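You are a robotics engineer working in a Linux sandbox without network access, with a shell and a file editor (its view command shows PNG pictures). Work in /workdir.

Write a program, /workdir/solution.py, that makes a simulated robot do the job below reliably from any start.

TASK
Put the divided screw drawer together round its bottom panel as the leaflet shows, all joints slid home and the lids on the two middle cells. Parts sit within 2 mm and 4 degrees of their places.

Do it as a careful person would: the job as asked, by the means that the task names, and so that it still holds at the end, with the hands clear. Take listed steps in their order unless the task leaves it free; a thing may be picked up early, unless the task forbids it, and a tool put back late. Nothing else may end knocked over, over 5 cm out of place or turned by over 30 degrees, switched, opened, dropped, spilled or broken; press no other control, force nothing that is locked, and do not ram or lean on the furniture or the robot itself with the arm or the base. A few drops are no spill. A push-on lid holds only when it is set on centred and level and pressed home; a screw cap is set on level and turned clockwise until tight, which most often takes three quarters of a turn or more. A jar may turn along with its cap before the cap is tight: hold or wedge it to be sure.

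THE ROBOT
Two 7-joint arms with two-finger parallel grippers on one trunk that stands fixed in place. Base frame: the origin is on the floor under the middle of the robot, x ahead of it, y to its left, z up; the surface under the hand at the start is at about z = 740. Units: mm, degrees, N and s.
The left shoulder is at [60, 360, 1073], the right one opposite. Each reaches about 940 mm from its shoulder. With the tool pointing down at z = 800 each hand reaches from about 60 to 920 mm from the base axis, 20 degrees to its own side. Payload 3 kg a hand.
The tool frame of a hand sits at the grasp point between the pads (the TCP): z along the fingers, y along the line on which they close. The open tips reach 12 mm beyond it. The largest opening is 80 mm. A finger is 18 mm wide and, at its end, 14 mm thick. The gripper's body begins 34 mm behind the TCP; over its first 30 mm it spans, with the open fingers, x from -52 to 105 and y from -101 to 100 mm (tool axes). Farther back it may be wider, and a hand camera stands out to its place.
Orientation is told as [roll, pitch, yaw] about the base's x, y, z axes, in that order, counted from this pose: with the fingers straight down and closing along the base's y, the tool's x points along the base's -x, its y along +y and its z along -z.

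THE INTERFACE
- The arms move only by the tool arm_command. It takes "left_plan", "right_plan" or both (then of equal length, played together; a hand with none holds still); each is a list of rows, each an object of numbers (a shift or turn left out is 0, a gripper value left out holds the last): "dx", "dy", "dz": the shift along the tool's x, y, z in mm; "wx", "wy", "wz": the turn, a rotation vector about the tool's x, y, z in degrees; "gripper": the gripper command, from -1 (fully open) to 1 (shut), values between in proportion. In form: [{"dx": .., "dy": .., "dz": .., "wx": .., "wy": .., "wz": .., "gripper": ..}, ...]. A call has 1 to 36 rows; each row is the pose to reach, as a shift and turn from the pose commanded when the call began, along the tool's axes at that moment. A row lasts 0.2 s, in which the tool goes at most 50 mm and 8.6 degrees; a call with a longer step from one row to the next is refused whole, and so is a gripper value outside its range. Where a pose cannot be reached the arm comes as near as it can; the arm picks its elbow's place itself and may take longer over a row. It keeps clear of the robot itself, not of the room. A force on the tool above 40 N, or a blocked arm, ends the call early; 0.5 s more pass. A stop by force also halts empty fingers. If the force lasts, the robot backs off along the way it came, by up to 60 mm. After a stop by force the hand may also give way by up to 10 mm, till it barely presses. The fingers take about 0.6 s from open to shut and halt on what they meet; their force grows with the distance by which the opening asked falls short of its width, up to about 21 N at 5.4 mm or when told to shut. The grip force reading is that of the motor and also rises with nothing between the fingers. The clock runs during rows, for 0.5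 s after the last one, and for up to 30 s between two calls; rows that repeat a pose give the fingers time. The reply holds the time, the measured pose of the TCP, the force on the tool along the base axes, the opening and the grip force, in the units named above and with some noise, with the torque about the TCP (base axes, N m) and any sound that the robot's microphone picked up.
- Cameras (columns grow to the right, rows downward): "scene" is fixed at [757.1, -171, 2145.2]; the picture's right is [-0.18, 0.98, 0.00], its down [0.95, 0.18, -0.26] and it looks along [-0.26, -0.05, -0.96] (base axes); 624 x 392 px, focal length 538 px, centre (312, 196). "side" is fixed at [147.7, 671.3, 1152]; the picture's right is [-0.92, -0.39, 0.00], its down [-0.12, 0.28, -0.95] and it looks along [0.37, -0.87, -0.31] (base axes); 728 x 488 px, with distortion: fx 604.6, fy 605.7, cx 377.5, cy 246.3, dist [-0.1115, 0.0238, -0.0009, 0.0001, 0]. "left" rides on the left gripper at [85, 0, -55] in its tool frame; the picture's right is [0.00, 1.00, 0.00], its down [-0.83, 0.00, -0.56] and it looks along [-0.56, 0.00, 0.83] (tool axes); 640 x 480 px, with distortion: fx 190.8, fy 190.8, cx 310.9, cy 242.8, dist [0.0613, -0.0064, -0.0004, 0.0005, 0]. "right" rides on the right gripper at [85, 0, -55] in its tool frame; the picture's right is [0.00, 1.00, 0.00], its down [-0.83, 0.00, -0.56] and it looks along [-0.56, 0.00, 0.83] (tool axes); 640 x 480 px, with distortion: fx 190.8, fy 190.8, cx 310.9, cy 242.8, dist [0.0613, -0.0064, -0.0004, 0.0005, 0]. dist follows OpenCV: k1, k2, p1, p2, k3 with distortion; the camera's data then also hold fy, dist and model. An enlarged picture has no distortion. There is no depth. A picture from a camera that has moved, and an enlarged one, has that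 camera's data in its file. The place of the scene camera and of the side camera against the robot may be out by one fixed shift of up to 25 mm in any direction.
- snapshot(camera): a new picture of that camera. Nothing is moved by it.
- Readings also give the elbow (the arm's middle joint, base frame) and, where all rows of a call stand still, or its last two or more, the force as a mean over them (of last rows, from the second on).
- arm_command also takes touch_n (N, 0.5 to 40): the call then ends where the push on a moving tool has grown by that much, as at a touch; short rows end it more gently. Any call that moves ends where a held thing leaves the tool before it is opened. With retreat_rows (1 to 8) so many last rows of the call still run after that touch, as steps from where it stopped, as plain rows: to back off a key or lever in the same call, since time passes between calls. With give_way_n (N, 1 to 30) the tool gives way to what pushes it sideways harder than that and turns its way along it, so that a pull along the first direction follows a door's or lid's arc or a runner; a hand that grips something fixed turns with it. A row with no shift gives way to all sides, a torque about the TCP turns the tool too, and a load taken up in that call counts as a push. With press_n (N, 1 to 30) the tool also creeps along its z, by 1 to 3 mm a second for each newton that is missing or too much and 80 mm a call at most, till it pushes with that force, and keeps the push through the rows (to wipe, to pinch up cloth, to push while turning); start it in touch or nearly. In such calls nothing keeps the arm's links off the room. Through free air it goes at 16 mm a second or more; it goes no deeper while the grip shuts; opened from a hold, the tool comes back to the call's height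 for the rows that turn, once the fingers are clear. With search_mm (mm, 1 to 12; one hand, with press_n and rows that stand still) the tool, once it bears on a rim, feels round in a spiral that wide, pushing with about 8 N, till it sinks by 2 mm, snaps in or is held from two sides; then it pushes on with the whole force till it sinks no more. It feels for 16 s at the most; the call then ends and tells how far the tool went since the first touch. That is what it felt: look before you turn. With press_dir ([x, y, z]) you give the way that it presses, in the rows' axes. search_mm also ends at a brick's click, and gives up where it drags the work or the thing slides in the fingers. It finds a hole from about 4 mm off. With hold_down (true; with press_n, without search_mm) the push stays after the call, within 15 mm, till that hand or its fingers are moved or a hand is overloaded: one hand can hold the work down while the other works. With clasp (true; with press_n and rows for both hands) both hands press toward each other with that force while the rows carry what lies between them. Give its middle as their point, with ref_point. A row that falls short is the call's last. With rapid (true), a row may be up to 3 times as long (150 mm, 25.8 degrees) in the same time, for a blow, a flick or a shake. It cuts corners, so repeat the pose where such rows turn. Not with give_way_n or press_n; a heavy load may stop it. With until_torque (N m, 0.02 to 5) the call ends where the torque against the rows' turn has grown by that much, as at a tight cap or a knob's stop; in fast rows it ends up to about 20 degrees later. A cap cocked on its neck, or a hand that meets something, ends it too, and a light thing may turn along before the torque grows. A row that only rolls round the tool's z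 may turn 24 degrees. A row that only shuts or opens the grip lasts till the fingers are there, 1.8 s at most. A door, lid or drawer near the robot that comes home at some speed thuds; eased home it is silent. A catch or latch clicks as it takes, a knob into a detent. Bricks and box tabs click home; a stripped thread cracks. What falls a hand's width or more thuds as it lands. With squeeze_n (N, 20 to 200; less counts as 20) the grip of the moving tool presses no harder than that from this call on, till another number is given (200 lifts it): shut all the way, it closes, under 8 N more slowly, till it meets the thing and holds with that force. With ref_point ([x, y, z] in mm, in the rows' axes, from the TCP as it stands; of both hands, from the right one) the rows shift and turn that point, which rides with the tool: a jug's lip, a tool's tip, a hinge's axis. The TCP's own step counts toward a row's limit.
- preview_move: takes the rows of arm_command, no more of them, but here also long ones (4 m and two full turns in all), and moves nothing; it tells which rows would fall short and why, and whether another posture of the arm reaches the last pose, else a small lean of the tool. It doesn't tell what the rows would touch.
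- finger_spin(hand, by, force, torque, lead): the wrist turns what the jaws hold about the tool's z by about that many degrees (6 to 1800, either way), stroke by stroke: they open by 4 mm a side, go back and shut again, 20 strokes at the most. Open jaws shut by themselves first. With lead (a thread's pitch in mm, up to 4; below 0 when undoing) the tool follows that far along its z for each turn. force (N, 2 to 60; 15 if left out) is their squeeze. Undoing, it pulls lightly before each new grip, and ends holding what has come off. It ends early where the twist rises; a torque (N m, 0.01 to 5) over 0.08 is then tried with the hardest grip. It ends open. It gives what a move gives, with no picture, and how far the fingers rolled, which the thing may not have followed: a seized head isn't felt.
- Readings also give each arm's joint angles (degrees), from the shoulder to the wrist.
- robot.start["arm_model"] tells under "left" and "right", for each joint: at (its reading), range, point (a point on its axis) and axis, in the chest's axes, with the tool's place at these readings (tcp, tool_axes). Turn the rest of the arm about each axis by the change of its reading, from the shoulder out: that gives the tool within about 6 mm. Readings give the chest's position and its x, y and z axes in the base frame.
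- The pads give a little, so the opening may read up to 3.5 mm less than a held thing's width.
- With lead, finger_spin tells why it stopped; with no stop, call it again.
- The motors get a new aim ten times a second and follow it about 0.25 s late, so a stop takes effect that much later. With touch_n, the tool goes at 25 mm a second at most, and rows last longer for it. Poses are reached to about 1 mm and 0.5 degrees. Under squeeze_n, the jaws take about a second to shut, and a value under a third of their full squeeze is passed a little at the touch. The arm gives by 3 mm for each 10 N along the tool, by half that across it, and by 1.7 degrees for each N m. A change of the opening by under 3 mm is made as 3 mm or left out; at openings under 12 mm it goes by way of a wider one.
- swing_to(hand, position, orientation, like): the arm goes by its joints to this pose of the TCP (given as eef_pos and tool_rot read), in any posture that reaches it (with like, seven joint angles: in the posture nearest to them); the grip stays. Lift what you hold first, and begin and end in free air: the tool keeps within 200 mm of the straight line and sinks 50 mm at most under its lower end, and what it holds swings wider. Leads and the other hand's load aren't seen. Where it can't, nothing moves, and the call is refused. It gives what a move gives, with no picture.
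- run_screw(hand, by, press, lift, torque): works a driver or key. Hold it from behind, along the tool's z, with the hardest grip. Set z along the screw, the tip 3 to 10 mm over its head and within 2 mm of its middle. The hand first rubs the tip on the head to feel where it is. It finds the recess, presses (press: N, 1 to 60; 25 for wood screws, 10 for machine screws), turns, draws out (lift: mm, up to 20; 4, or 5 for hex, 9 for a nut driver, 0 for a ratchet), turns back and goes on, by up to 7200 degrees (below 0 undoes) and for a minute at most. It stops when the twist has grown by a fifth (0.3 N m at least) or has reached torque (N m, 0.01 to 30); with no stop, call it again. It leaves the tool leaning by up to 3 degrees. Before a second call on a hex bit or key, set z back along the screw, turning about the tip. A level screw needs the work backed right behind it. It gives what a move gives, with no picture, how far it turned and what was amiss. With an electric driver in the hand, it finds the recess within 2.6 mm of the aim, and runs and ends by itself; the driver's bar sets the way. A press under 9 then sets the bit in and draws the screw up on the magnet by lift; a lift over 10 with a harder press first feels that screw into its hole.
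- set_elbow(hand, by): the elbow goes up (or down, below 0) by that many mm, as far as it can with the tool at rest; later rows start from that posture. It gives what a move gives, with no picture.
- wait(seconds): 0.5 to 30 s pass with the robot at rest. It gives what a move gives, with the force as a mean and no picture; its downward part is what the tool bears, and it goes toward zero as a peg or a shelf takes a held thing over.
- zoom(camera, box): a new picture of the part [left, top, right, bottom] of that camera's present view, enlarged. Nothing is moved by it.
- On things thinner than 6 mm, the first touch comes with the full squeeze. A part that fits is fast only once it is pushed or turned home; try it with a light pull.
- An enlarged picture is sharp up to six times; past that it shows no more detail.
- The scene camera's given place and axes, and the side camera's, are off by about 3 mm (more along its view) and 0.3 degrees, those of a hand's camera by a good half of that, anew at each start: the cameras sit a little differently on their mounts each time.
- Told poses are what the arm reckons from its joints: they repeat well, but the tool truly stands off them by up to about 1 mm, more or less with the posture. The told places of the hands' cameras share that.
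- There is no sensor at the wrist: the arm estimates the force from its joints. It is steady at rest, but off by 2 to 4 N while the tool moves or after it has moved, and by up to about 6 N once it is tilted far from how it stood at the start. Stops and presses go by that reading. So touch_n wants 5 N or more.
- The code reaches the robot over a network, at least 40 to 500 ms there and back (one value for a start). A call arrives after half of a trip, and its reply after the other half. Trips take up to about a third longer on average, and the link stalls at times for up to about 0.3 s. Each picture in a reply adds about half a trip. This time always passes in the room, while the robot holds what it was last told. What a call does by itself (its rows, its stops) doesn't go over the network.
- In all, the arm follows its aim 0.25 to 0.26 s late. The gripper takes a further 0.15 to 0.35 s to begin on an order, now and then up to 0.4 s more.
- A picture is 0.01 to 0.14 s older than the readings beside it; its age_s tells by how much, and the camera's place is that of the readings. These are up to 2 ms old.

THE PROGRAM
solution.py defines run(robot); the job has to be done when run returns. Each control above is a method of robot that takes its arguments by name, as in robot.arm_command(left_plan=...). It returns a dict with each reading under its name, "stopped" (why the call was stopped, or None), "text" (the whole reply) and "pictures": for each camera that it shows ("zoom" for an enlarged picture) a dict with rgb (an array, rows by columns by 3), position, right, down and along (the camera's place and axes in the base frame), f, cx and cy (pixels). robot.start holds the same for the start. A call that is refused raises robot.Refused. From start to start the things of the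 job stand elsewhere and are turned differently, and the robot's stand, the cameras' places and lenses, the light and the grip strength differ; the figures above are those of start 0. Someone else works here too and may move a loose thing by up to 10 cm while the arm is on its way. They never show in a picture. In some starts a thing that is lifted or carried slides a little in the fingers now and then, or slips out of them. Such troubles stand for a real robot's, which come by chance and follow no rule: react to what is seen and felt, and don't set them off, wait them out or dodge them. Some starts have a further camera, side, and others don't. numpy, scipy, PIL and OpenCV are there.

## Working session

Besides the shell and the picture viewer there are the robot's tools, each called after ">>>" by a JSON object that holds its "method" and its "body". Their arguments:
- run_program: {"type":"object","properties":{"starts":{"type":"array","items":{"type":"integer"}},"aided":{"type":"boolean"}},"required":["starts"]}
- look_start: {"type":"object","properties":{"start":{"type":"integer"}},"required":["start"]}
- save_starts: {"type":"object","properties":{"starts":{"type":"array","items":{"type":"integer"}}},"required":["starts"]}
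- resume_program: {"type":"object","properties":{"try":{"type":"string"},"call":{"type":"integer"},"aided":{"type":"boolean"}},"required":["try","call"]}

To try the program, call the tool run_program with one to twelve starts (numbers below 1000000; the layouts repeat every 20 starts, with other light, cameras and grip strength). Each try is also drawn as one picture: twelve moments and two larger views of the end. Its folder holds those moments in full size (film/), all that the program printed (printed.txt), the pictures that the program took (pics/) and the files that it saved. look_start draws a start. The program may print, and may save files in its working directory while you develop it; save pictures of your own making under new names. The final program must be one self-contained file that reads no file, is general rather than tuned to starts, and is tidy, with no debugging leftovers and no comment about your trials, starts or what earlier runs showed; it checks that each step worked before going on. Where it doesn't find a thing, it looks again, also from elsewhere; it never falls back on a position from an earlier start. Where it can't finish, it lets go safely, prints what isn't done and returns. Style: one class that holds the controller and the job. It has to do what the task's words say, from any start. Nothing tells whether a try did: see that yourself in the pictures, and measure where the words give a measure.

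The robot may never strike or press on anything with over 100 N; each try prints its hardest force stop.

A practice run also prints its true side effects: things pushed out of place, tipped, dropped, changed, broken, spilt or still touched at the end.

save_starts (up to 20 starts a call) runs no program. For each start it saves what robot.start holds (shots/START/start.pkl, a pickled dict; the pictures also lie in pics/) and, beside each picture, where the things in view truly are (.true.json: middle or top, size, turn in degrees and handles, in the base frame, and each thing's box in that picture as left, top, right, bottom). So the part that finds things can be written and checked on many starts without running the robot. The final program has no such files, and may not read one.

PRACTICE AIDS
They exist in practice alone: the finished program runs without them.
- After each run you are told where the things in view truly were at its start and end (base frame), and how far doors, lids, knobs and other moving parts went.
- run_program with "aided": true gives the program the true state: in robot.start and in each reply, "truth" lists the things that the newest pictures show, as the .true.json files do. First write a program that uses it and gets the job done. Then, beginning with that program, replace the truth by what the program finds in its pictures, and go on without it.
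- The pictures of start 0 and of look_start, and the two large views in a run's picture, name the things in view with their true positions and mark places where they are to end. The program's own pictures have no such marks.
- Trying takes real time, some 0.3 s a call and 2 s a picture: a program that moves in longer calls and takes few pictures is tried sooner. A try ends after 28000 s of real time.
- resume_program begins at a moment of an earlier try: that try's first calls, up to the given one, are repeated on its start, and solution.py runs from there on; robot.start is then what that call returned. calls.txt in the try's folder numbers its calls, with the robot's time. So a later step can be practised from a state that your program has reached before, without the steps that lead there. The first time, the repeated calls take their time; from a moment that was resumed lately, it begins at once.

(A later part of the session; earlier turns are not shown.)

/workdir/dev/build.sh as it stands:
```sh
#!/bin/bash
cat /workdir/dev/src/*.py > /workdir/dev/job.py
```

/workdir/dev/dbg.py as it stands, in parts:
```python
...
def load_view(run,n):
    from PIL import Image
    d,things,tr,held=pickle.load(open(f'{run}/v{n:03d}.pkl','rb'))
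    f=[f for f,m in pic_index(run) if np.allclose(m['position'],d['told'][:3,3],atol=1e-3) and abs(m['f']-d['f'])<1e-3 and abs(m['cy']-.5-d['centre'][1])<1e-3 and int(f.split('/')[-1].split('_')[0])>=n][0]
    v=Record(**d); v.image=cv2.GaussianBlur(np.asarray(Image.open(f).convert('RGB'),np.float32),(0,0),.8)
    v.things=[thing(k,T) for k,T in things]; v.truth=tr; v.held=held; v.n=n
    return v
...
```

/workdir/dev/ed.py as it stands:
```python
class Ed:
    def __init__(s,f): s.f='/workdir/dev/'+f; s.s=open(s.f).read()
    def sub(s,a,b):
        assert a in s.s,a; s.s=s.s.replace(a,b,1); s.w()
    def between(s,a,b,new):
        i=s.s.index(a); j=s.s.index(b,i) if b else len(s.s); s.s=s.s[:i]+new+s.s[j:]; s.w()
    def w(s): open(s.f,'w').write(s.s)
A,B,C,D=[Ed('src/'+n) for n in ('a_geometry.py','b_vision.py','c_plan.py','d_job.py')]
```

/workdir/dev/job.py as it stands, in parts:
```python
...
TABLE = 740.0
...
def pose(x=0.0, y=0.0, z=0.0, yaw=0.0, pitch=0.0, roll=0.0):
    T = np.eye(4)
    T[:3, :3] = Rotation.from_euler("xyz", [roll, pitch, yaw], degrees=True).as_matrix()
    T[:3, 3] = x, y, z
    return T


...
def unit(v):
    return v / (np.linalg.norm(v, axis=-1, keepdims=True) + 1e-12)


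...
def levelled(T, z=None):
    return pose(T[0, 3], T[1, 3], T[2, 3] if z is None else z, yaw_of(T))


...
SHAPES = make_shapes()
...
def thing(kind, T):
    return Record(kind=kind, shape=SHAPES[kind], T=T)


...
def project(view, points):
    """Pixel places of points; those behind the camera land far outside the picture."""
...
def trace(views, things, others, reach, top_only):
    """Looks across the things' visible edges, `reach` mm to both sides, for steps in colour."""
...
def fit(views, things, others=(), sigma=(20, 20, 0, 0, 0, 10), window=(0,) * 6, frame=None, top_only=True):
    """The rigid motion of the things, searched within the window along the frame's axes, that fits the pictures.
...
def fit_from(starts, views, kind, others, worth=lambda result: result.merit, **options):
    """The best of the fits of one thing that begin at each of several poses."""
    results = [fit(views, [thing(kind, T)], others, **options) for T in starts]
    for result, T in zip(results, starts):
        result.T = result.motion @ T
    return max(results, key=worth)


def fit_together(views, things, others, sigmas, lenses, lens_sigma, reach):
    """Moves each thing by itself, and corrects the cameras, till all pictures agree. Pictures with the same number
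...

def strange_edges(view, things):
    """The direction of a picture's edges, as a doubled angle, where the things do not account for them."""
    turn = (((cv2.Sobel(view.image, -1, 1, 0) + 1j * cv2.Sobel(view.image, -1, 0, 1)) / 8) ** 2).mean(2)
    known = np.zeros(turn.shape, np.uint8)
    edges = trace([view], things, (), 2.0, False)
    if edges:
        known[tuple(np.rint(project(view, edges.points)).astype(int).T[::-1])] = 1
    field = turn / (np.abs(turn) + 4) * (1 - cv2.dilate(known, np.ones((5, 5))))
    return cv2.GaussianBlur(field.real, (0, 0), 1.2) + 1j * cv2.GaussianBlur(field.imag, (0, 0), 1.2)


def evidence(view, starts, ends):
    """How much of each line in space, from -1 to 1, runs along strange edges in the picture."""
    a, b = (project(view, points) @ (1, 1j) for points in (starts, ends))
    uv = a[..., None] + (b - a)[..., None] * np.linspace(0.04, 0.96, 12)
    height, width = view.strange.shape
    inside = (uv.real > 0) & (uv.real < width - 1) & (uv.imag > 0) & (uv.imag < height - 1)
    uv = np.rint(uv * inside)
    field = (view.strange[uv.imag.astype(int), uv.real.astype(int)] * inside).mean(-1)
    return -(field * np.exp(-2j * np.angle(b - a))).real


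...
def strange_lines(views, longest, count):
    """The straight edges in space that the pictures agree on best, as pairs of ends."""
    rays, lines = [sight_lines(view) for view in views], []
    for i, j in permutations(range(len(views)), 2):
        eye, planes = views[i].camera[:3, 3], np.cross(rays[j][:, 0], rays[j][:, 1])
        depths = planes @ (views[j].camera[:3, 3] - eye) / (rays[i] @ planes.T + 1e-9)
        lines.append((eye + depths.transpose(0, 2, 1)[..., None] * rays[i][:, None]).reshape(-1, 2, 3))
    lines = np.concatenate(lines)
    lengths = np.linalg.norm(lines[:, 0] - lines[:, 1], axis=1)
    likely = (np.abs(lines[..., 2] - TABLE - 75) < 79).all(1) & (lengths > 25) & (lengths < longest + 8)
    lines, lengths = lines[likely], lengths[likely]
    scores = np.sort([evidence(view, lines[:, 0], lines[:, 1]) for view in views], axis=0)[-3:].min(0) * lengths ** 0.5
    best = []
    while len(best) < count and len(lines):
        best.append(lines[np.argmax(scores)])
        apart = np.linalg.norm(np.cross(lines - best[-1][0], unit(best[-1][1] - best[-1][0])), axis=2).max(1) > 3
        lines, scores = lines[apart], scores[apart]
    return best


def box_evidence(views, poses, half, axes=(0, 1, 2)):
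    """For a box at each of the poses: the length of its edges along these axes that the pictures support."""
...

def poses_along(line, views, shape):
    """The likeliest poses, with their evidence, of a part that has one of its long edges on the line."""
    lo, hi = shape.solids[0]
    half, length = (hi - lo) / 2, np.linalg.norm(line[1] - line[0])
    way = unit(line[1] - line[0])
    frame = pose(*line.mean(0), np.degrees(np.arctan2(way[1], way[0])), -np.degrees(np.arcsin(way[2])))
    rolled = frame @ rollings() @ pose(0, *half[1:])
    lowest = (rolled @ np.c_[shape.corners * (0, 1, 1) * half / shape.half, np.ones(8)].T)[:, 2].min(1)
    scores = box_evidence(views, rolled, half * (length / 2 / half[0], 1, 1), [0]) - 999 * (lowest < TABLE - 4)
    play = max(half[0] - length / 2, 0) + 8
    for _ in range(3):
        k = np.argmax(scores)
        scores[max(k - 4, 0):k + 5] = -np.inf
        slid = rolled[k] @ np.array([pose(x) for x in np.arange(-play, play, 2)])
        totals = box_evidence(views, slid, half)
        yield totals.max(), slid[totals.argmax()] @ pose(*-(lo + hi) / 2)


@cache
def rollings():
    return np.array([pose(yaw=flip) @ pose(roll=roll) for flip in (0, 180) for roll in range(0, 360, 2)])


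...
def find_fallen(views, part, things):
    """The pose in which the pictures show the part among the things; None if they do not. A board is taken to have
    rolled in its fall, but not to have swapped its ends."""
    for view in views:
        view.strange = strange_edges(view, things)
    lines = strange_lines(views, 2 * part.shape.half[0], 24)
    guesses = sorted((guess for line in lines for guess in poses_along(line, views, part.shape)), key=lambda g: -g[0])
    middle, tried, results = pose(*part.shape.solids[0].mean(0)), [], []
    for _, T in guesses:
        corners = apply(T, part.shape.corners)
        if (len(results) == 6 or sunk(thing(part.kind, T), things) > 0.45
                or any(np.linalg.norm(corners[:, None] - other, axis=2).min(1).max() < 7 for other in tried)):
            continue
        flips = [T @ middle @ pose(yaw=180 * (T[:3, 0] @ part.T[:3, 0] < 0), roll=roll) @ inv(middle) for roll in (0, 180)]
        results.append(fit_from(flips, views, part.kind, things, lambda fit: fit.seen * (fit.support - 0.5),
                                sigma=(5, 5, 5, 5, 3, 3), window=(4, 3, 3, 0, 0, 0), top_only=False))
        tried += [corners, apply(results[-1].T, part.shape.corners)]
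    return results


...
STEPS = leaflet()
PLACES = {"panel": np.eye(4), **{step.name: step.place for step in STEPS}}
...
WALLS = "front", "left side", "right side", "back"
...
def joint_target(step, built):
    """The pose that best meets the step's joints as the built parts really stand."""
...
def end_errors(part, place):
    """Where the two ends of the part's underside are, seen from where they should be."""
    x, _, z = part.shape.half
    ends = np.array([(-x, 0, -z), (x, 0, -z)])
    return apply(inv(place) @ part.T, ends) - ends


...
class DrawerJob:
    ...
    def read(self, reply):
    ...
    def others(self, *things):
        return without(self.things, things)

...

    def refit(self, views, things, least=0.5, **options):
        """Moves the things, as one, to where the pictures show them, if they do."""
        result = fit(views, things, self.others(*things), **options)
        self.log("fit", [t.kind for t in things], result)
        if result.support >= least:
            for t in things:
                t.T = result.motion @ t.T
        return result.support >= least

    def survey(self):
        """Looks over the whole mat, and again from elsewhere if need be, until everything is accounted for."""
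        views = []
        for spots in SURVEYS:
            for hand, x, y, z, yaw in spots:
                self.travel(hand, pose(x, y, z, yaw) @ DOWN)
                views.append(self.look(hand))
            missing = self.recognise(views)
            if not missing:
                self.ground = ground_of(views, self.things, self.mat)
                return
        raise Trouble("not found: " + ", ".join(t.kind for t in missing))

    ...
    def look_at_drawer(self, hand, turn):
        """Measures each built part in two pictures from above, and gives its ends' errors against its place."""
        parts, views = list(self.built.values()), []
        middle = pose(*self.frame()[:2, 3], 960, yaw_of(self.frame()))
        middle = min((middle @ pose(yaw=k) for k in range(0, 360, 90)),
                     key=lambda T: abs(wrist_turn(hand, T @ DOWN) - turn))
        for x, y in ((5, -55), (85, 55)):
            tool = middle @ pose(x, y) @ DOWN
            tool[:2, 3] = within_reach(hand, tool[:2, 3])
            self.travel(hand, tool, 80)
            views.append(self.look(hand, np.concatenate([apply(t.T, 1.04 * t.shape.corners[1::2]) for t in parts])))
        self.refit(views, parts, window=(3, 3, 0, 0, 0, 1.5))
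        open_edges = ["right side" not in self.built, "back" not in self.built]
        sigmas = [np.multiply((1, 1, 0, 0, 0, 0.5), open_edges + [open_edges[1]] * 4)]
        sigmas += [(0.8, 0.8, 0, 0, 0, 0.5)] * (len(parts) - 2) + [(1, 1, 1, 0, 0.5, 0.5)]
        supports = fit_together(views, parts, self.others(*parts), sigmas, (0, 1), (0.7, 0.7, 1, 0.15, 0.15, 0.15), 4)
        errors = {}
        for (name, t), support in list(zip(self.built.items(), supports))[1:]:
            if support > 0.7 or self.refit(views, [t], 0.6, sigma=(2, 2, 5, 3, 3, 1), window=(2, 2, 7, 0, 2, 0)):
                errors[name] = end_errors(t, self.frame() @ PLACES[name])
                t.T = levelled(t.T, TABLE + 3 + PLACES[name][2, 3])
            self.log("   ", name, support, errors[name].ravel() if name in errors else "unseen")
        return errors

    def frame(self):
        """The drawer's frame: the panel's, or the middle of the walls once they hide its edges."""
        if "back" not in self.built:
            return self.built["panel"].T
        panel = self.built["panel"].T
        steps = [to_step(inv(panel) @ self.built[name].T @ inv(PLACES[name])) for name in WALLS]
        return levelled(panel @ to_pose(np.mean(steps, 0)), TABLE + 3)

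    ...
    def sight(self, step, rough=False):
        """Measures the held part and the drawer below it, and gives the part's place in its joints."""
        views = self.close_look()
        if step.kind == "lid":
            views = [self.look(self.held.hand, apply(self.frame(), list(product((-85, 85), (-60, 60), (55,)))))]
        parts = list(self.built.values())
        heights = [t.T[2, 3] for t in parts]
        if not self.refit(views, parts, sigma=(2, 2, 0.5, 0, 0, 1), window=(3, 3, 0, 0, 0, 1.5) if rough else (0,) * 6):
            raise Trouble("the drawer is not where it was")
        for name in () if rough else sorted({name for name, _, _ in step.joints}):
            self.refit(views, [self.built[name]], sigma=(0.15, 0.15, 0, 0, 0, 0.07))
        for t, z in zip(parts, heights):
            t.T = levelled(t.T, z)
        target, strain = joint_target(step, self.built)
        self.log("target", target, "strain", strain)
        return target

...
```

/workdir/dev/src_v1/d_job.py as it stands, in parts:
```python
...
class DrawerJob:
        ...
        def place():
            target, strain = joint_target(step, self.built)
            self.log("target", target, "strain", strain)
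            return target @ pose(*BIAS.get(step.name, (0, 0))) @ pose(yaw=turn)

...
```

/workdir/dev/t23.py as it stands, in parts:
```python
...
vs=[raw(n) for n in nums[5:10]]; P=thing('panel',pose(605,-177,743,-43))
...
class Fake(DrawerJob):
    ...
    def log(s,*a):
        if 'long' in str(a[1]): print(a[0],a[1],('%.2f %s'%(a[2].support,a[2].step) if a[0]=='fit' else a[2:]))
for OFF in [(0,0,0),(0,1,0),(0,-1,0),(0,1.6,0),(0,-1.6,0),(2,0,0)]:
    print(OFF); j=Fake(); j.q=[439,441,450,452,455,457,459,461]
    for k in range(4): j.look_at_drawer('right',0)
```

```bash
cd /workdir/dev && python3 - <<'E'
from ed import *
D.between("        open_edges = [\"right side\"","    def frame(self):",'''        for step in STEPS[4:]:
            if step.name in self.built:
                self.built[step.name].T = joint_target(step, self.built)[0]
        open_edges = ["right side" not in self.built, "back" not in self.built]
        sigmas = [np.multiply((1, 1, 0, 0, 0, 0.5), open_edges + [open_edges[1]] * 4)]
        sigmas += [(0.8, 0.8, 0, 0, 0, 0.5) if name in WALLS else (0.3, 0.3, 0, 0, 0, 0.2) for name in list(self.built)[1:]]
        supports = fit_together(views, parts, self.others(*parts), sigmas, (0, 1), (0.7, 0.7, 1, 0.15, 0.15, 0.15), 4)
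        errors = {}
        for (name, t), support in list(zip(self.built.items(), supports))[1:]:
            lifts = list(product((0, 4, 9), repeat=2))[:1 if support > 0.75 else None]
            starts = [t.T @ pose(0, 0, (a + b) / 2, 0, np.degrees((a - b) / 2 / t.shape.half[0])) for a, b in lifts]
            result = fit_from(starts, views, t.kind, self.others(t), lambda fit: fit.support - 0.01 * abs(fit.T - t.T)[2, 3],
                              sigma=(0.8, 0.8, 1, 0, 0.5, 0.4))
            if result.support > 0.6:
                errors[name] = end_errors(thing(t.kind, result.T), self.frame() @ PLACES[name])
            self.log("   ", name, support, result.support, errors[name].ravel() if name in errors else "unseen")
        return errors

''')
E
./build.sh; python3 t23.py | cut -c1-150 | grep -v "'panel'" | sed -E 's/np.float64|array//g; s/ +/ /g; s/([0-9]\.[0-9]{2})[0-9]+/\1/g' | head -17
cat > t24.py <<'E'
# replays the looks at the drawer: RUN [proud]
from dbg import *
import re,time
run=sys.argv[1]; proud=[float(a) for a in sys.argv[2:]]
L=open(run+'/log.txt').read().split('\n'); vs=[]; looks=[]
for i,l in enumerate(L):
    m=re.match(r'   #(\d+) view',l)
    if m: vs.append(int(m[1]))
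    if l.startswith('    front'):
        k=0
        while re.match(r'    [a-z]|fit',L[i+k]): k+=1
        looks.append((vs[-2:],sum(x.startswith('    ') for x in L[i:i+k])))
class Fake(DrawerJob):
    def __init__(s): s.o=[]
    def travel(s,*a): pass
    def look(s,*a): return s.q.pop(0)
    def log(s,*a):
        if a[0]!='fit': s.o.append(a[1:])
t0=time.time()
for ns,k in looks:
    j=Fake(); j.q=[load_view(run,n) for n in ns]; j.things=j.q[0].things
    P=[t for t in j.things if t.kind=='panel'][0]; j.built={'panel':P}
    for st in STEPS[:k]: j.built[st.name]=min([t for t in j.things if t.kind==st.kind],key=lambda t:np.linalg.norm((t.T-P.T@st.place)[:3,3]))
    st=STEPS[k-1]; keep=st.place.copy()
    if proud:
        a,b=proud; d=pose(0,0,-(a+b)/2,0,-np.degrees((a-b)/2/SHAPES[st.kind].half[0]))
        st.place[:]=keep@d; j.built[st.name].T=j.built[st.name].T@d
    e=j.look_at_drawer('right',0); st.place[:]=keep
    o=j.o[-1]; old=j.o[:-1]
    print('%s: %.2f %.2f %s'%(o[0][:7],o[1],o[2],o[3] if isinstance(o[3],str) else o[3][[2,5]].round(1)),'' if proud or not old else 'old min %.2f maxz %.1f'%(min(x[2] for x in old),max(99 if isinstance(x[3],str) else np.abs(x[3][[2,5]]).max() for x in old)),end=' | ')
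print(time.time()-t0)
E
for s in 52 43 50; do python3 t24.py ../runs/027_start$s & done; wait
```

```text
[17, 19, 22, 24, 27, 32, 35, 37, 40, 42, 50, 60]
[0.93]
(0, 0, 0)
 long divider 1 ((0.85), (0.85), ([ 0.19, -0.06, -0.48, 0.19, 0.32, 0.15]))
 long divider 1 ((0.32), (0.59), 'unseen')
 long divider 1 ((0.73), (0.85), ([ 0.52, 0.13, -0.03, 0.52, 0.14, -0.11]))
 long divider 1 ((0.83), (0.84), ([ 0.36, 0.05, -0.18, 0.36, 0.03, -0.74]))
(0, 1, 0)
 long divider 1 ((0.43), (0.44), 'unseen')
 long divider 1 ((0.47), (0.59), 'unseen')
 long divider 1 ((0.43), (0.45), 'unseen')
 long divider 1 ((0.47), (0.59), 'unseen')
(0, -1, 0)
 long divider 1 ((0.85), (0.85), ([ 0.18, -0.06, -0.47, 0.18, 0.32, 0.14]))
 long divider 1 ((0.32), (0.79), ([ 0.37, 1.72, -0.12, 0.37, 1.33, -0.17]))
 long divider 1 ((0.34), (0.80), ([ 0.98, 1.89, -0.9 , 0.97, 1.37, 1.06]))
 long divider 1 ((0.82), (0.84), ([ 0.55, 1.83, -0.16, 0.55, 1.81, -0.73]))
front: 0.87 0.87 [ 0.1 -0.7]  | left si: 0.91 0.92 [0.  0.1] old min 0.86 maxz 0.0 | right s: 0.91 0.91 [-0.   0.1] old min 0.88 maxz 0.6 | back: 0.93 0.93 [ 0.1 -0.1] old min 0.87 maxz 0.7 | short d: 0.91 0.91 [-0.1 -0.1] old min 0.83 maxz 0.2 | short d: 0.89 0.89 [-0.2 -0.3] old min 0.88 maxz 0.8 | short d: 0.91 0.91 [ 0.  -0.2] old min 0.88 maxz 0.9 | long di: 0.85 0.86 [-0.5  0.1] old min 0.88 maxz 0.9 | long di: 0.81 0.81 [-0.2  0.5] old min 0.86 maxz 1.0 | lid 1: 0.89 0.88 [0.4 0.2] old min 0.82 maxz 0.8 | lid 2: 0.85 0.85 [-0.2 -0.1] old min 0.78 maxz 0.9 | lid 2: 0.88 0.88 [-0.4 -0.1] old min 0.79 maxz 0.9 | 63.34428310394287
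front: 0.88 0.88 [-0.1 -0.1]  | left si: 0.92 0.92 [0. 0.] old min 0.87 maxz 0.1 | right s: 0.92 0.92 [-0.4  0.6] old min 0.88 maxz 0.4 | back: 0.93 0.93 [ 0.1 -0.3] old min 0.81 maxz 0.1 | short d: 0.91 0.91 [-0.2 -0.1] old min 0.82 maxz 0.2 | short d: 0.90 0.90 [-0.1 -0.2] old min 0.83 maxz 0.3 | short d: 0.90 0.90 [0. 0.] old min 0.83 maxz 0.3 | long di: 0.87 0.87 [-0.3 -0. ] old min 0.82 maxz 0.2 | long di: 0.86 0.86 [-0.4  0. ] old min 0.82 maxz 0.3 | lid 1: 0.90 0.90 [-0.1 -0.5] old min 0.84 maxz 0.2 | lid 2: 0.83 0.85 [1.  0.4] old min 0.83 maxz 0.8 | lid 2: 0.89 0.89 [1.  0.3] old min 0.83 maxz 0.8 | 64.33985710144043
front: 0.82 0.82 [-0.3  0.2]  | left si: 0.91 0.92 [ 0.3 -0.2] old min 0.84 maxz 0.1 | right s: 0.91 0.91 [-0.2  0. ] old min 0.83 maxz 0.4 | back: 0.93 0.93 [ 0.1 -0. ] old min 0.78 maxz 0.3 | short d: 0.92 0.92 [ 0.1 -0.3] old min 0.82 maxz 0.2 | short d: 0.91 0.91 [-0.3  0. ] old min 0.80 maxz 0.3 | short d: 0.91 0.91 [-0.1  0.1] old min 0.80 maxz 0.3 | long di: 0.87 0.88 [-0.2 -0.4] old min 0.81 maxz 0.4 | long di: 0.84 0.85 [-0.  -0.1] old min 0.81 maxz 0.8 | lid 1: 0.86 0.87 [0.6 0.9] old min 0.82 maxz 0.5 | lid 2: 0.85 0.86 [-0.6 -0.6] old min 0.83 maxz 0.7 | lid 2: 0.88 0.88 [0.2 0.3] old min 0.83 maxz 0.9 | lid 2: 0.88 0.88 [-0.5 -0.3] old min 0.82 maxz 0.7 | 66.79358863830566
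```

```bash
cd /workdir/dev && sed -e "s/if 'long' in str(a\[1\])/if 1/; s/for OFF in .*/for OFF in [(0,0,0),(0,1,0)]:/; s/range(4): j/range(2): j/" t23.py > t23b.py && python3 t23b.py | cut -c1-250 | sed -E 's/np.float64|array//g; s/ +/ /g; s/([0-9]\.[0-9]{2})[0-9]+/\1/g; s/[(),]//g' | grep -v "short divider [12]"
```

```text
[17 19 22 24 27 32 35 37 40 42 50 60]
[0.93]
0 0 0
fit ['panel' 'front' 'side' 'side' 'back' 'short' 'short' 'short' 'long'] 0.89 [-0.23 -5.21 -0. 0. -0. 0.02]
 front 0.87 0.87 [-0.59 -0.5  0.18 -0.59 -0.23 -0.93]
 left side 0.92 0.92 [ 0.37 0.27 -0.13 0.37 -0.01 0.35]
 right side 0.92 0.92 [ 0.31 0.22 0.22 0.31 -0.33 -0.05]
 back 0.92 0.92 [ 0.02 -0.68 0.17 0.02 0.43 -0.04]
 short divider 3 0.91 0.92 [ 0.19 0.11 0.22 0.19 -0.3  -0.2 ]
 long divider 1 0.85 0.85 [ 0.19 -0.06 -0.48 0.19 0.32 0.15]
fit ['panel' 'front' 'side' 'side' 'back' 'short' 'short' 'short' 'long'] 0.50 [0.12 0.53 0. 0. 0. 0.02]
 front 0.86 0.87 [-0.46 2.05 0.28 -0.46 1.9  -0.14]
 left side 0.92 0.92 [-1.5  0.07 -0.1  -1.5  -0.08 -0.07]
 right side 0.77 0.76 [-5.3  -0.01 1.82 -5.3  -0.04 0.92]
 back 0.92 0.92 [-0.12 -1.08 0.15 -0.12 -0.97 -0.01]
 short divider 3 0.79 0.79 [-5.42 -0.05 0.13 -5.42 -0.34 -0.09]
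 long divider 1 0.32 0.59 'unseen'
0 1 0
fit ['panel' 'front' 'side' 'side' 'back' 'short' 'short' 'short' 'long'] 0.53 [-0.22 -0.4 -0. 0. 0. -0.1 ]
 front 0.22 0.22 'unseen'
 left side 0.83 0.83 [-1.83 -1.12 0.28 -1.83 0.06 0.03]
 right side 0.81 0.81 [ 4.82 0.33 -0.19 4.81 1.71 0.65]
 back 0.92 0.92 [1.66 2.42 0.21 1.63 6.21 0.02]
 short divider 3 0.91 0.91 [-3.54 0.23 0.06 -3.54 1.34 -0.07]
 long divider 1 0.43 0.44 'unseen'
fit ['panel' 'front' 'side' 'side' 'back' 'short' 'short' 'short' 'long'] 0.70 [ 0.1 3.1 0. 0. 0. -0.08]
 front 0.86 0.86 [-0.43 -2.79 -0.01 -0.43 -2.87 0.05]
 left side 0.80 0.81 [-3.78 0.33 0.21 -3.78 0.25 0.18]
 right side 0.75 0.77 [3.06 0.32 3.14 3.04 0.03 1.04]
 back 0.92 0.92 [-0.09 3.82 0.16 -0.09 3.97 -0.05]
 short divider 3 0.92 0.92 [-3.36 0.01 0.04 -3.36 -0.25 -0.07]
 long divider 1 0.47 0.59 'unseen'
```

```bash
cd /workdir/dev && python3 - <<'E'
from ed import *
D.between("    def refit(self","    def survey(self):",'''    def refit(self, views, things, least=0.5, **options):
        """Moves the things, as one, to where the pictures show them, if they do. After a poor fit it searches wider."""
        result = fit(views, things, self.others(*things), **options)
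        if result.support < 0.75 and "window" in options:
            wider = fit(views, things, self.others(*things), **{**options, "window": np.multiply(options["window"], 3)})
            result = wider if wider.support > result.support + 0.08 else result
        self.log("fit", [t.kind for t in things], result)
        if result.support >= least:
            for t in things:
                t.T = result.motion @ t.T
        return result.support >= least

''')
D.sub('''window=(3, 3, 0, 0, 0, 1.5) if rough else (0,) * 6):''','''window=np.multiply((3, 3, 0, 0, 0, 1.5), rough)):''')
D.sub('''if result.support < 0.75 and "window" in options:''','''if result.support < 0.75 and any(options.get("window", ())):''')
D.sub('''        self.refit(views, parts, window=(3, 3, 0, 0, 0, 1.5))
''','''        self.refit(views, parts, window=(4, 4, 0, 0, 0, 1.5))
''')
E
./build.sh; sed -e "s/if 'long' in str(a\[1\])/if 'long' in str(a[1])/; s/for OFF in .*/for OFF in [(0,0,0),(0,1,0),(0,-1,0)]:/" t23.py > t23b.py && python3 t23b.py | cut -c1-250 | sed -E 's/np.float64|array//g; s/ +/ /g; s/([0-9]\.[0-9]{2})[0-9]+/\1/g; s/[(),]//g; s/.panel.*long.//' | grep -v "short divider [12]"; for p in "3 3" "0 6" "8 8"; do python3 t24.py ../runs/027_start52 $p; done
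```

```text
[17 19 22 24 27 32 35 37 40 42 50 60]
[0.93]
0 0 0
fit [] 0.89 [-0.23 -5.21 -0. 0. -0. 0.02]
 long divider 1 0.85 0.85 [ 0.19 -0.06 -0.48 0.19 0.32 0.15]
fit [] 0.84 [ 0.13 6.2 -0. 0. 0. -0.06]
 long divider 1 0.83 0.84 [ 0.24 0.02 -0.26 0.24 -0.  -0.65]
fit [] 0.90 [ 0.3 0.43 -0. 0. -0. 0.08]
 long divider 1 0.85 0.85 [ 0.45 0.15 -0.45 0.45 0.1  -0.01]
fit [] 0.89 [ 0.28 -0.38 -0. -0. -0. 0.03]
 long divider 1 0.83 0.84 [ 0.36 0.05 -0.18 0.36 0.03 -0.74]
0 1 0
fit [] 0.88 [-0.23 -5.51 -0. 0. -0. 0.01]
 long divider 1 0.85 0.85 [ 0.19 -0.06 -0.48 0.19 0.32 0.17]
fit [] 0.84 [ 0.13 6.48 -0. 0. 0. -0.06]
 long divider 1 0.83 0.84 [ 0.24 0.03 -0.25 0.24 -0.  -0.65]
fit [] 0.90 [ 0.3 0.43 -0. 0. -0. 0.08]
 long divider 1 0.85 0.85 [ 0.45 0.15 -0.45 0.45 0.1  -0.01]
fit [] 0.89 [ 0.28 -0.38 -0. -0. -0. 0.03]
 long divider 1 0.83 0.84 [ 0.36 0.05 -0.18 0.36 0.03 -0.74]
0 -1 0
fit [] 0.82 [-0.23 -5.03 -0. 0. -0. -0.01]
 long divider 1 0.85 0.85 [ 0.18 -0.06 -0.47 0.18 0.32 0.13]
fit [] 0.84 [ 0.12 6.04 -0. 0. 0. -0.04]
 long divider 1 0.83 0.84 [ 0.24 0.02 -0.26 0.24 -0.  -0.64]
fit [] 0.90 [ 0.3 0.43 -0. 0. -0. 0.08]
 long divider 1 0.85 0.85 [ 0.45 0.15 -0.45 0.45 0.1  -0.01]
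fit [] 0.89 [ 0.28 -0.38 -0. -0. -0. 0.03]
 long divider 1 0.83 0.84 [ 0.36 0.05 -0.17 0.36 0.03 -0.74]
front: 0.82 0.87 [2.3 0.9]  | left si: 0.87 0.90 [-0.2  0.8]  | right s: 0.89 0.90 [-0.3  0.7]  | back: 0.91 0.92 [0.8 0.6]  | short d: 0.88 0.91 [1.9 1.4]  | short d: 0.86 0.89 [1.5 1.9]  | short d: 0.85 0.92 [2.2 2.2]  | long di: 0.85 0.86 [0.4 1.3]  | long di: 0.79 0.81 [2.  2.7]  | lid 1: 0.82 0.89 [2.9 3.1]  | lid 2: 0.83 0.86 [2.7 2.7]  | lid 2: 0.81 0.88 [2.3 2.5]  | 33.54945516586304
front: 0.84 0.87 [-0.5  3.7]  | left si: 0.87 0.88 [-1.   1.4]  | right s: 0.85 0.87 [-1.3  1.7]  | back: 0.90 0.91 [-0.3  1.4]  | short d: 0.81 0.91 [-0.2  3.8]  | short d: 0.80 0.89 [-0.6  4.5]  | short d: 0.80 0.91 [0.  4.7]  | long di: 0.82 0.86 [-1.5  3.3]  | long di: 0.75 0.82 [0.1 4.9]  | lid 1: 0.82 0.89 [1.8 4.9]  | lid 2: 0.83 0.86 [2.3 5.6]  | lid 2: 0.83 0.87 [2.  5.5]  | 32.456594944000244
front: 0.81 0.81 [-0.5  0.1]  | left si: 0.70 0.70 [-0.2  0.3]  | right s: 0.64 0.65 [-0.4  0.5]  | back: 0.85 0.86 [1.1 0.3]  | short d: 0.53 0.91 [8.2 8.1]  | short d: 0.48 0.89 [7.5 7.5]  | short d: 0.54 0.92 [7.7 8.3]  | long di: 0.81 0.87 [1.4 2.6]  | long di: 0.43 0.82 [7.9 7.7]  | lid 1: 0.55 0.91 [7.9 8.1]  | lid 2: 0.33 0.87 [7.4 7.7]  | lid 2: 0.36 0.89 [7.3 7.6]  | 42.09548377990723
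```

```bash
cd /workdir/dev && python3 - <<'E'
from ed import *
D.between("        sigmas += [(0.8, 0.8, 0, 0, 0, 0.5) if name","    def frame(self):",'''        sigmas += [np.multiply((0.8, 0.8, 0.3, 0, 0.15, 0.5), 1 if name in WALLS else 0.5) for name in list(self.built)[1:]]
        sigmas[-1][2:5] = 1.5, 0, 0.7
        before = [t.T for t in parts]
        supports = fit_together(views, parts, self.others(*parts), sigmas, (0, 1), (0.7, 0.7, 1, 0.15, 0.15, 0.15), 4)
        errors = {}
        for (name, t), support, T in list(zip(self.built.items(), supports, before))[1:]:
            if support < 0.75:
                starts = [T @ pose(0, 0, (a + b) / 2, 0, np.degrees((a - b) / 2 / t.shape.half[0]))
                          for a, b in product((0, 4, 9), repeat=2)]
                result = fit_from(starts, views, t.kind, self.others(t), lambda fit: fit.support - abs(fit.T - T)[2, 3] / 100,
                                  sigma=(0.8, 0.8, 1, 0, 0.5, 0.4))
                t.T, support = result.T, result.support
            if support > 0.65:
                errors[name] = end_errors(t, self.frame() @ PLACES[name])
            t.T = levelled(t.T, T[2, 3]) if name in errors else T
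            self.log("   ", name, support, support, errors[name].ravel() if name in errors else "unseen")
        return errors

''')
E
./build.sh; (for p in "3 3" "0 6" "8 8"; do python3 t24.py ../runs/027_start52 $p; done > /tmp/a.txt) & for s in 52 43 50; do python3 t24.py ../runs/027_start$s ; done | sed -E 's/: [0-9.]+ / /g; s/old min//g'; wait; sed -E 's/: [0-9.]+ / /g' /tmp/a.txt
```

```text
front 0.87 [-0. -1.]  | left si 0.91 [0.5 0.3]  0.86 maxz 0.1 | right s 0.91 [0.7 0.9]  0.88 maxz 0.3 | back 0.93 [ 0.1 -0.1]  0.87 maxz 0.3 | short d 0.91 [-0.2 -0. ]  0.83 maxz 0.2 | short d 0.89 [-0.3 -0.4]  0.87 maxz 0.4 | short d 0.91 [ 0.2 -0.2]  0.88 maxz 0.4 | long di 0.86 [-1.1 -0.1]  0.88 maxz 0.5 | long di 0.80 [-0.3  0.5]  0.86 maxz 0.4 | lid 1 0.89 [0.1 0.1]  0.82 maxz 0.4 | lid 2 0.87 [0.3 0.1]  0.79 maxz 0.5 | lid 2 0.89 [-0.   0.1]  0.78 maxz 0.5 | 31.096999168395996
front 0.88 [-0.4 -0.2]  | left si 0.92 [0.2 0. ]  0.87 maxz 0.1 | right s 0.92 [-0.4  1.1]  0.88 maxz 0.3 | back 0.93 [ 0.  -0.4]  0.81 maxz 0.2 | short d 0.91 [-0.3 -0.1]  0.82 maxz 0.3 | short d 0.90 [-0.1 -0.2]  0.82 maxz 0.3 | short d 0.90 [0.1 0.1]  0.83 maxz 0.3 | long di 0.88 [-0.6 -0.2]  0.82 maxz 0.3 | long di 0.86 [-0.7 -0.3]  0.82 maxz 0.3 | lid 1 0.89 [-0.1 -0.3]  0.84 maxz 0.2 | lid 2 0.87 [1.1 0.2]  0.83 maxz 0.3 | lid 2 0.89 [1.1 0.2]  0.83 maxz 0.3 | 32.785014152526855
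front 0.82 [-0.9  0.2]  | left si 0.92 [ 0.4 -0.2]  0.83 maxz 0.2 | right s 0.91 [-0.7 -0.2]  0.83 maxz 0.3 | back 0.93 [0.7 0. ]  0.78 maxz 0.3 | short d 0.92 [-0.1 -0.8]  0.82 maxz 0.3 | short d 0.91 [-0.3 -0.1]  0.80 maxz 0.5 | short d 0.91 [-0.   0.2]  0.80 maxz 0.5 | long di 0.88 [-0.5 -0.5]  0.81 maxz 0.4 | long di 0.84 [-0.1  0.1]  0.81 maxz 0.5 | lid 1 0.87 [0.5 0.7]  0.82 maxz 0.4 | lid 2 0.86 [-0. -0.]  0.83 maxz 0.2 | lid 2 0.88 [0.6 0.5]  0.83 maxz 0.4 | lid 2 0.88 [-0.5 -0.3]  0.82 maxz 0.3 | 31.755167245864868
front 0.87 [3.  1.8]  | left si 0.91 [3.2 3.2]  | right s 0.91 [3.3 3.5]  | back 0.93 [3.  2.8]  | short d 0.91 [2.7 2.9]  | short d 0.89 [2.6 2.5]  | short d 0.91 [3.1 2.8]  | long di 0.86 [1.8 2.7]  | long di 0.80 [2.6 3.5]  | lid 1 0.90 [3.1 3. ]  | lid 2 0.87 [3.3 3.1]  | lid 2 0.88 [2.9 3. ]  | 34.6763379573822
front 0.87 [0.1 4.5]  | left si 0.91 [0.6 6.1]  | right s 0.91 [0.7 6.4]  | back 0.93 [0.1 5.7]  | short d 0.91 [-0.   5.6]  | short d 0.89 [-0.1  5.4]  | short d 0.91 [0.4 5.6]  | long di 0.86 [-0.9  5.5]  | long di 0.81 [-0.1  6.2]  | lid 1 0.90 [0.9 5.4]  | lid 2 0.88 [1.8 5.8]  | lid 2 0.88 [1.1 5.6]  | 30.952672481536865
front 0.81 [-2.6  0.5]  | left si 0.83 [16.2 15.4]  | right s 0.70 [3.6 6.1]  | back 0.93 [7.8 7.6]  | short d 0.91 [7.5 7.7]  | short d 0.89 [7.5 7.5]  | short d 0.91 [8.  7.7]  | long di 0.86 [6.6 7.5]  | long di 0.81 [8.  7.9]  | lid 1 0.90 [7.9 8.1]  | lid 2 0.87 [8.  7.9]  | lid 2 0.88 [7.6 7.8]  | 33.2630980014801
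```

```bash
cd /workdir/dev && python3 - <<'E'
from ed import *
B.between("def strange_edges(","def evidence(",'''def strange_edges(view, things):
    """The direction of a picture's edges, as a doubled angle; faint where the things account for them."""
    turn = (((cv2.Sobel(view.image, -1, 1, 0) + 1j * cv2.Sobel(view.image, -1, 0, 1)) / 8) ** 2).mean(2)
    known = np.zeros(turn.shape, np.uint8)
    edges = trace([view], things, (), 2.0, False)
    if edges:
        known[tuple(np.rint(project(view, edges.points)).astype(int).T[::-1])] = 1
    field = turn / (np.abs(turn) + 4) * (1 - 0.75 * cv2.dilate(known, np.ones((5, 5))))
    return cv2.GaussianBlur(field.real, (0, 0), 1.2) + 1j * cv2.GaussianBlur(field.imag, (0, 0), 1.2)


''')
B.sub("axis=2).max(1) > 3\n","axis=2).max(1) > 6\n")
B.between("def poses_along(","@cache\ndef rollings",'''def poses_along(line, views, shape):
    """The likeliest poses, with their evidence, of a part that has one of its long or its end edges on the line."""
    lo, hi = shape.solids[0]
    length, way = np.linalg.norm(line[1] - line[0]), unit(line[1] - line[0])
    frame = pose(*line.mean(0), np.degrees(np.arctan2(way[1], way[0])), -np.degrees(np.arcsin(way[2])))
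    for endwise in range(1 + (length < hi[2] - lo[2] + 8)):
        half = ((hi - lo) / 2)[::1 - 2 * endwise]
        rolled = frame @ rollings() @ pose(0, *half[1:])
        lowest = rolled[:, 2, 3] - np.abs(rolled[:, 2, 1:3]) @ half[1:]
        scores = box_evidence(views, rolled, np.r_[length / 2, half[1:]], [0, 2][:1 + endwise]) - 999 * (lowest < TABLE - 4)
        play = max(half[0] - length / 2, 0) + 8
        for _ in range(3):
            k = np.argmax(scores)
            scores[max(k - 4, 0):k + 5] = -np.inf
            slid = rolled[k] @ np.array([pose(x) for x in np.arange(-play, play, 2)])
            totals = box_evidence(views, slid, half)
            yield totals.max(), slid[totals.argmax()] @ pose(pitch=90 * endwise) @ pose(*-(lo + hi) / 2)


''')
B.sub("shape.half[0], 24)","shape.half[0], 32)")
B.sub("len(results) == 6","len(results) == 8")
E
./build.sh; export OMP_NUM_THREADS=1 MALLOC_MMAP_THRESHOLD_=1000000000 MALLOC_TRIM_THRESHOLD_=1000000000; (python3 t21.py 40 41 44 > /tmp/a.txt &  python3 t21.py 45 46 48 > /tmp/b.txt; wait); cat /tmp/a.txt /tmp/b.txt | sed -E 's/ +/ /g'; cat t20.py
```

```text
40 0 back 13.7s sup 0.90 n2479 sunk 0.00 err [ 2.4 1.1 -0. ] tilt 6/6 r-1 next 0.59/1456 0.57/1639
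40 1 short 9.1s sup 0.78 n1270 sunk 0.00 err [-0.5 0.9 -0.5] tilt 8/8 r-0 next 0.65/533 0.43/713
40 2 side 13.8s sup 0.83 n2003 sunk 0.00 err [0. 0.4 0.3] tilt 86/86 r-86 next 0.64/1972
40 3 lid 8.7s sup 0.89 n748 sunk 0.00 err [-0.3 1.2 0.1] tilt 0/0 r0 next 0.57/1072 0.54/885
40 4 long 12.5s sup 0.91 n1630 sunk 0.00 err [ 2.3 1.8 -0.3] tilt 2/2 r-0 next 0.53/1593 0.49/918
41 0 front 13.4s sup 0.88 n1835 sunk 0.00 err [ 1.8 1.4 -0.3] tilt 90/90 r-90 next 
41 1 side 14.0s sup 0.78 n2322 sunk 0.04 err [0.6 0.4 1. ] tilt 60/60 r-60 next 0.64/1957 0.56/1932
41 2 short 10.8s sup 0.86 n1327 sunk 0.24 err [0.1 0.6 0.1] tilt 0/0 r0 next 0.66/1205 0.65/1201
41 3 long 11.6s sup 0.88 n1725 sunk 0.00 err [ 2.1 1.7 -0.4] tilt 90/90 r90 next 0.41/1436 0.25/1033
41 4 lid 9.3s sup 0.88 n726 sunk 0.00 err [ 1.8 1.4 -0.2] tilt 0/0 r-0 next 
44 0 long 12.9s sup 0.86 n1948 sunk 0.00 err [-0.2 0.5 0.3] tilt 90/90 r90 next 0.56/1864 0.56/1800
44 1 side 11.6s sup 0.81 n1804 sunk 0.12 err [-0.7 -0.8 -0.3] tilt 4/4 r-4 next 0.61/1802 0.61/1807
44 2 short 11.4s sup 0.85 n1353 sunk 0.12 err [-1.1 0.3 -0.1] tilt 90/90 r90 next 0.55/633
44 3 front 11.0s sup 0.81 n2382 sunk 0.00 err [-0.9 0.2 0.4] tilt 4/4 r1 next 0.72/775 0.72/774
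45 0 front 14.9s sup 0.81 n3063 sunk 0.06 err [ 2. 1.7 -0.2] tilt 30/31 r30 next 0.56/2228 0.56/2293
45 1 side 10.6s sup 0.73 n1828 sunk 0.00 err [ 1.2 1.1 -0.2] tilt 90/90 r-90 next 0.59/1815
45 2 short 9.6s sup 0.84 n1326 sunk 0.24 err [1. 1.4 0. ] tilt 0/0 r0 next 0.66/1218 0.64/1313
45 3 lid 8.8s sup 0.88 n726 sunk 0.00 err [ 1.1 0.5 -0.1] tilt 0/0 r0 next 0.47/356 0.45/461
46 0 back 15.2s sup 0.91 n2221 sunk 0.02 err [0.6 1.5 0.4] tilt 53/52 r-53 next 0.87/1060 0.70/1221
46 1 short 10.5s sup 0.85 n1305 sunk 0.00 err [ 0.4 0.4 -0. ] tilt 8/8 r-0 next 0.81/1329 0.70/1330
46 2 side 12.8s sup 0.76 n2279 sunk 0.07 err [0.1 0.6 0.4] tilt 32/33 r32 next 0.52/2283 0.51/1863
46 3 lid 8.4s sup 0.89 n726 sunk 0.00 err [0.4 1.5 0.2] tilt 0/0 r-0 next 
46 4 long 12.0s sup 0.86 n1765 sunk 0.00 err [0.1 1.6 0.2] tilt 90/90 r-90 next 0.52/2544
48 0 back 14.6s sup 0.88 n3110 sunk 0.03 err [ 0.9 -0.2 -0. ] tilt 30/31 r30 next 0.65/2291 0.63/2290
48 1 short 11.1s sup 0.91 n1494 sunk 0.00 err [0.2 0.6 0.2] tilt 90/90 r90 next 
48 2 side 11.4s sup 0.68 n2309 sunk 0.07 err [0.7 0.2 1.2] tilt 33/33 r33 next 0.44/1869 0.44/1861
48 3 lid 6.8s sup 0.89 n726 sunk 0.00 err [ 0.4 -0.4 0. ] tilt 0/0 r0 next 
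48 4 long 9.6s sup 0.86 n1729 sunk 0.00 err [ 1. -0.2 -0.2] tilt 90/90 r90 next 0.80/533 0.62/653
from dbg import *
import re
def drops(run):
    L=open(run+'/log.txt').read().split('\n'); last=[]; out=[]
    for l in L:
        m=re.match(r'   #(\d+) view',l)
        if m: last=(last+[int(m[1])])[-4:]
        if l.startswith('DROP'): out.append((l.split()[1],tuple(last),np.array(re.search(r'\[(.*)\]',l)[1].split(),float)))
    return out
def crop(v,p,r=150,things=(),k=2):
    im=overlay(v,list(things),v.things,k=k,top_only=False); u,w=(project(v,np.array(p,float))*k).astype(int); R=int(r*k*v.f/np.linalg.norm(v.camera[:3,3]-p))
    im=cv2.copyMakeBorder(im,2*R,2*R,2*R,2*R,0); return im[w+2*R-R*3//4:w+2*R+R*3//4,u+R:u+3*R]
if __name__=='__main__':
    ims=[]
    for a in sys.argv[1:]:
        s,i,j,x,y,z,r=[int(q) for q in a.split(',')]
        run='../runs/025_start%d'%s; kind,ns,p=drops(run)[i]
        ims.append(crop(load_view(run,ns[j]),(x,y,z),r))
    sheet(ims,3,'/workdir/pics/a.png',620)
```

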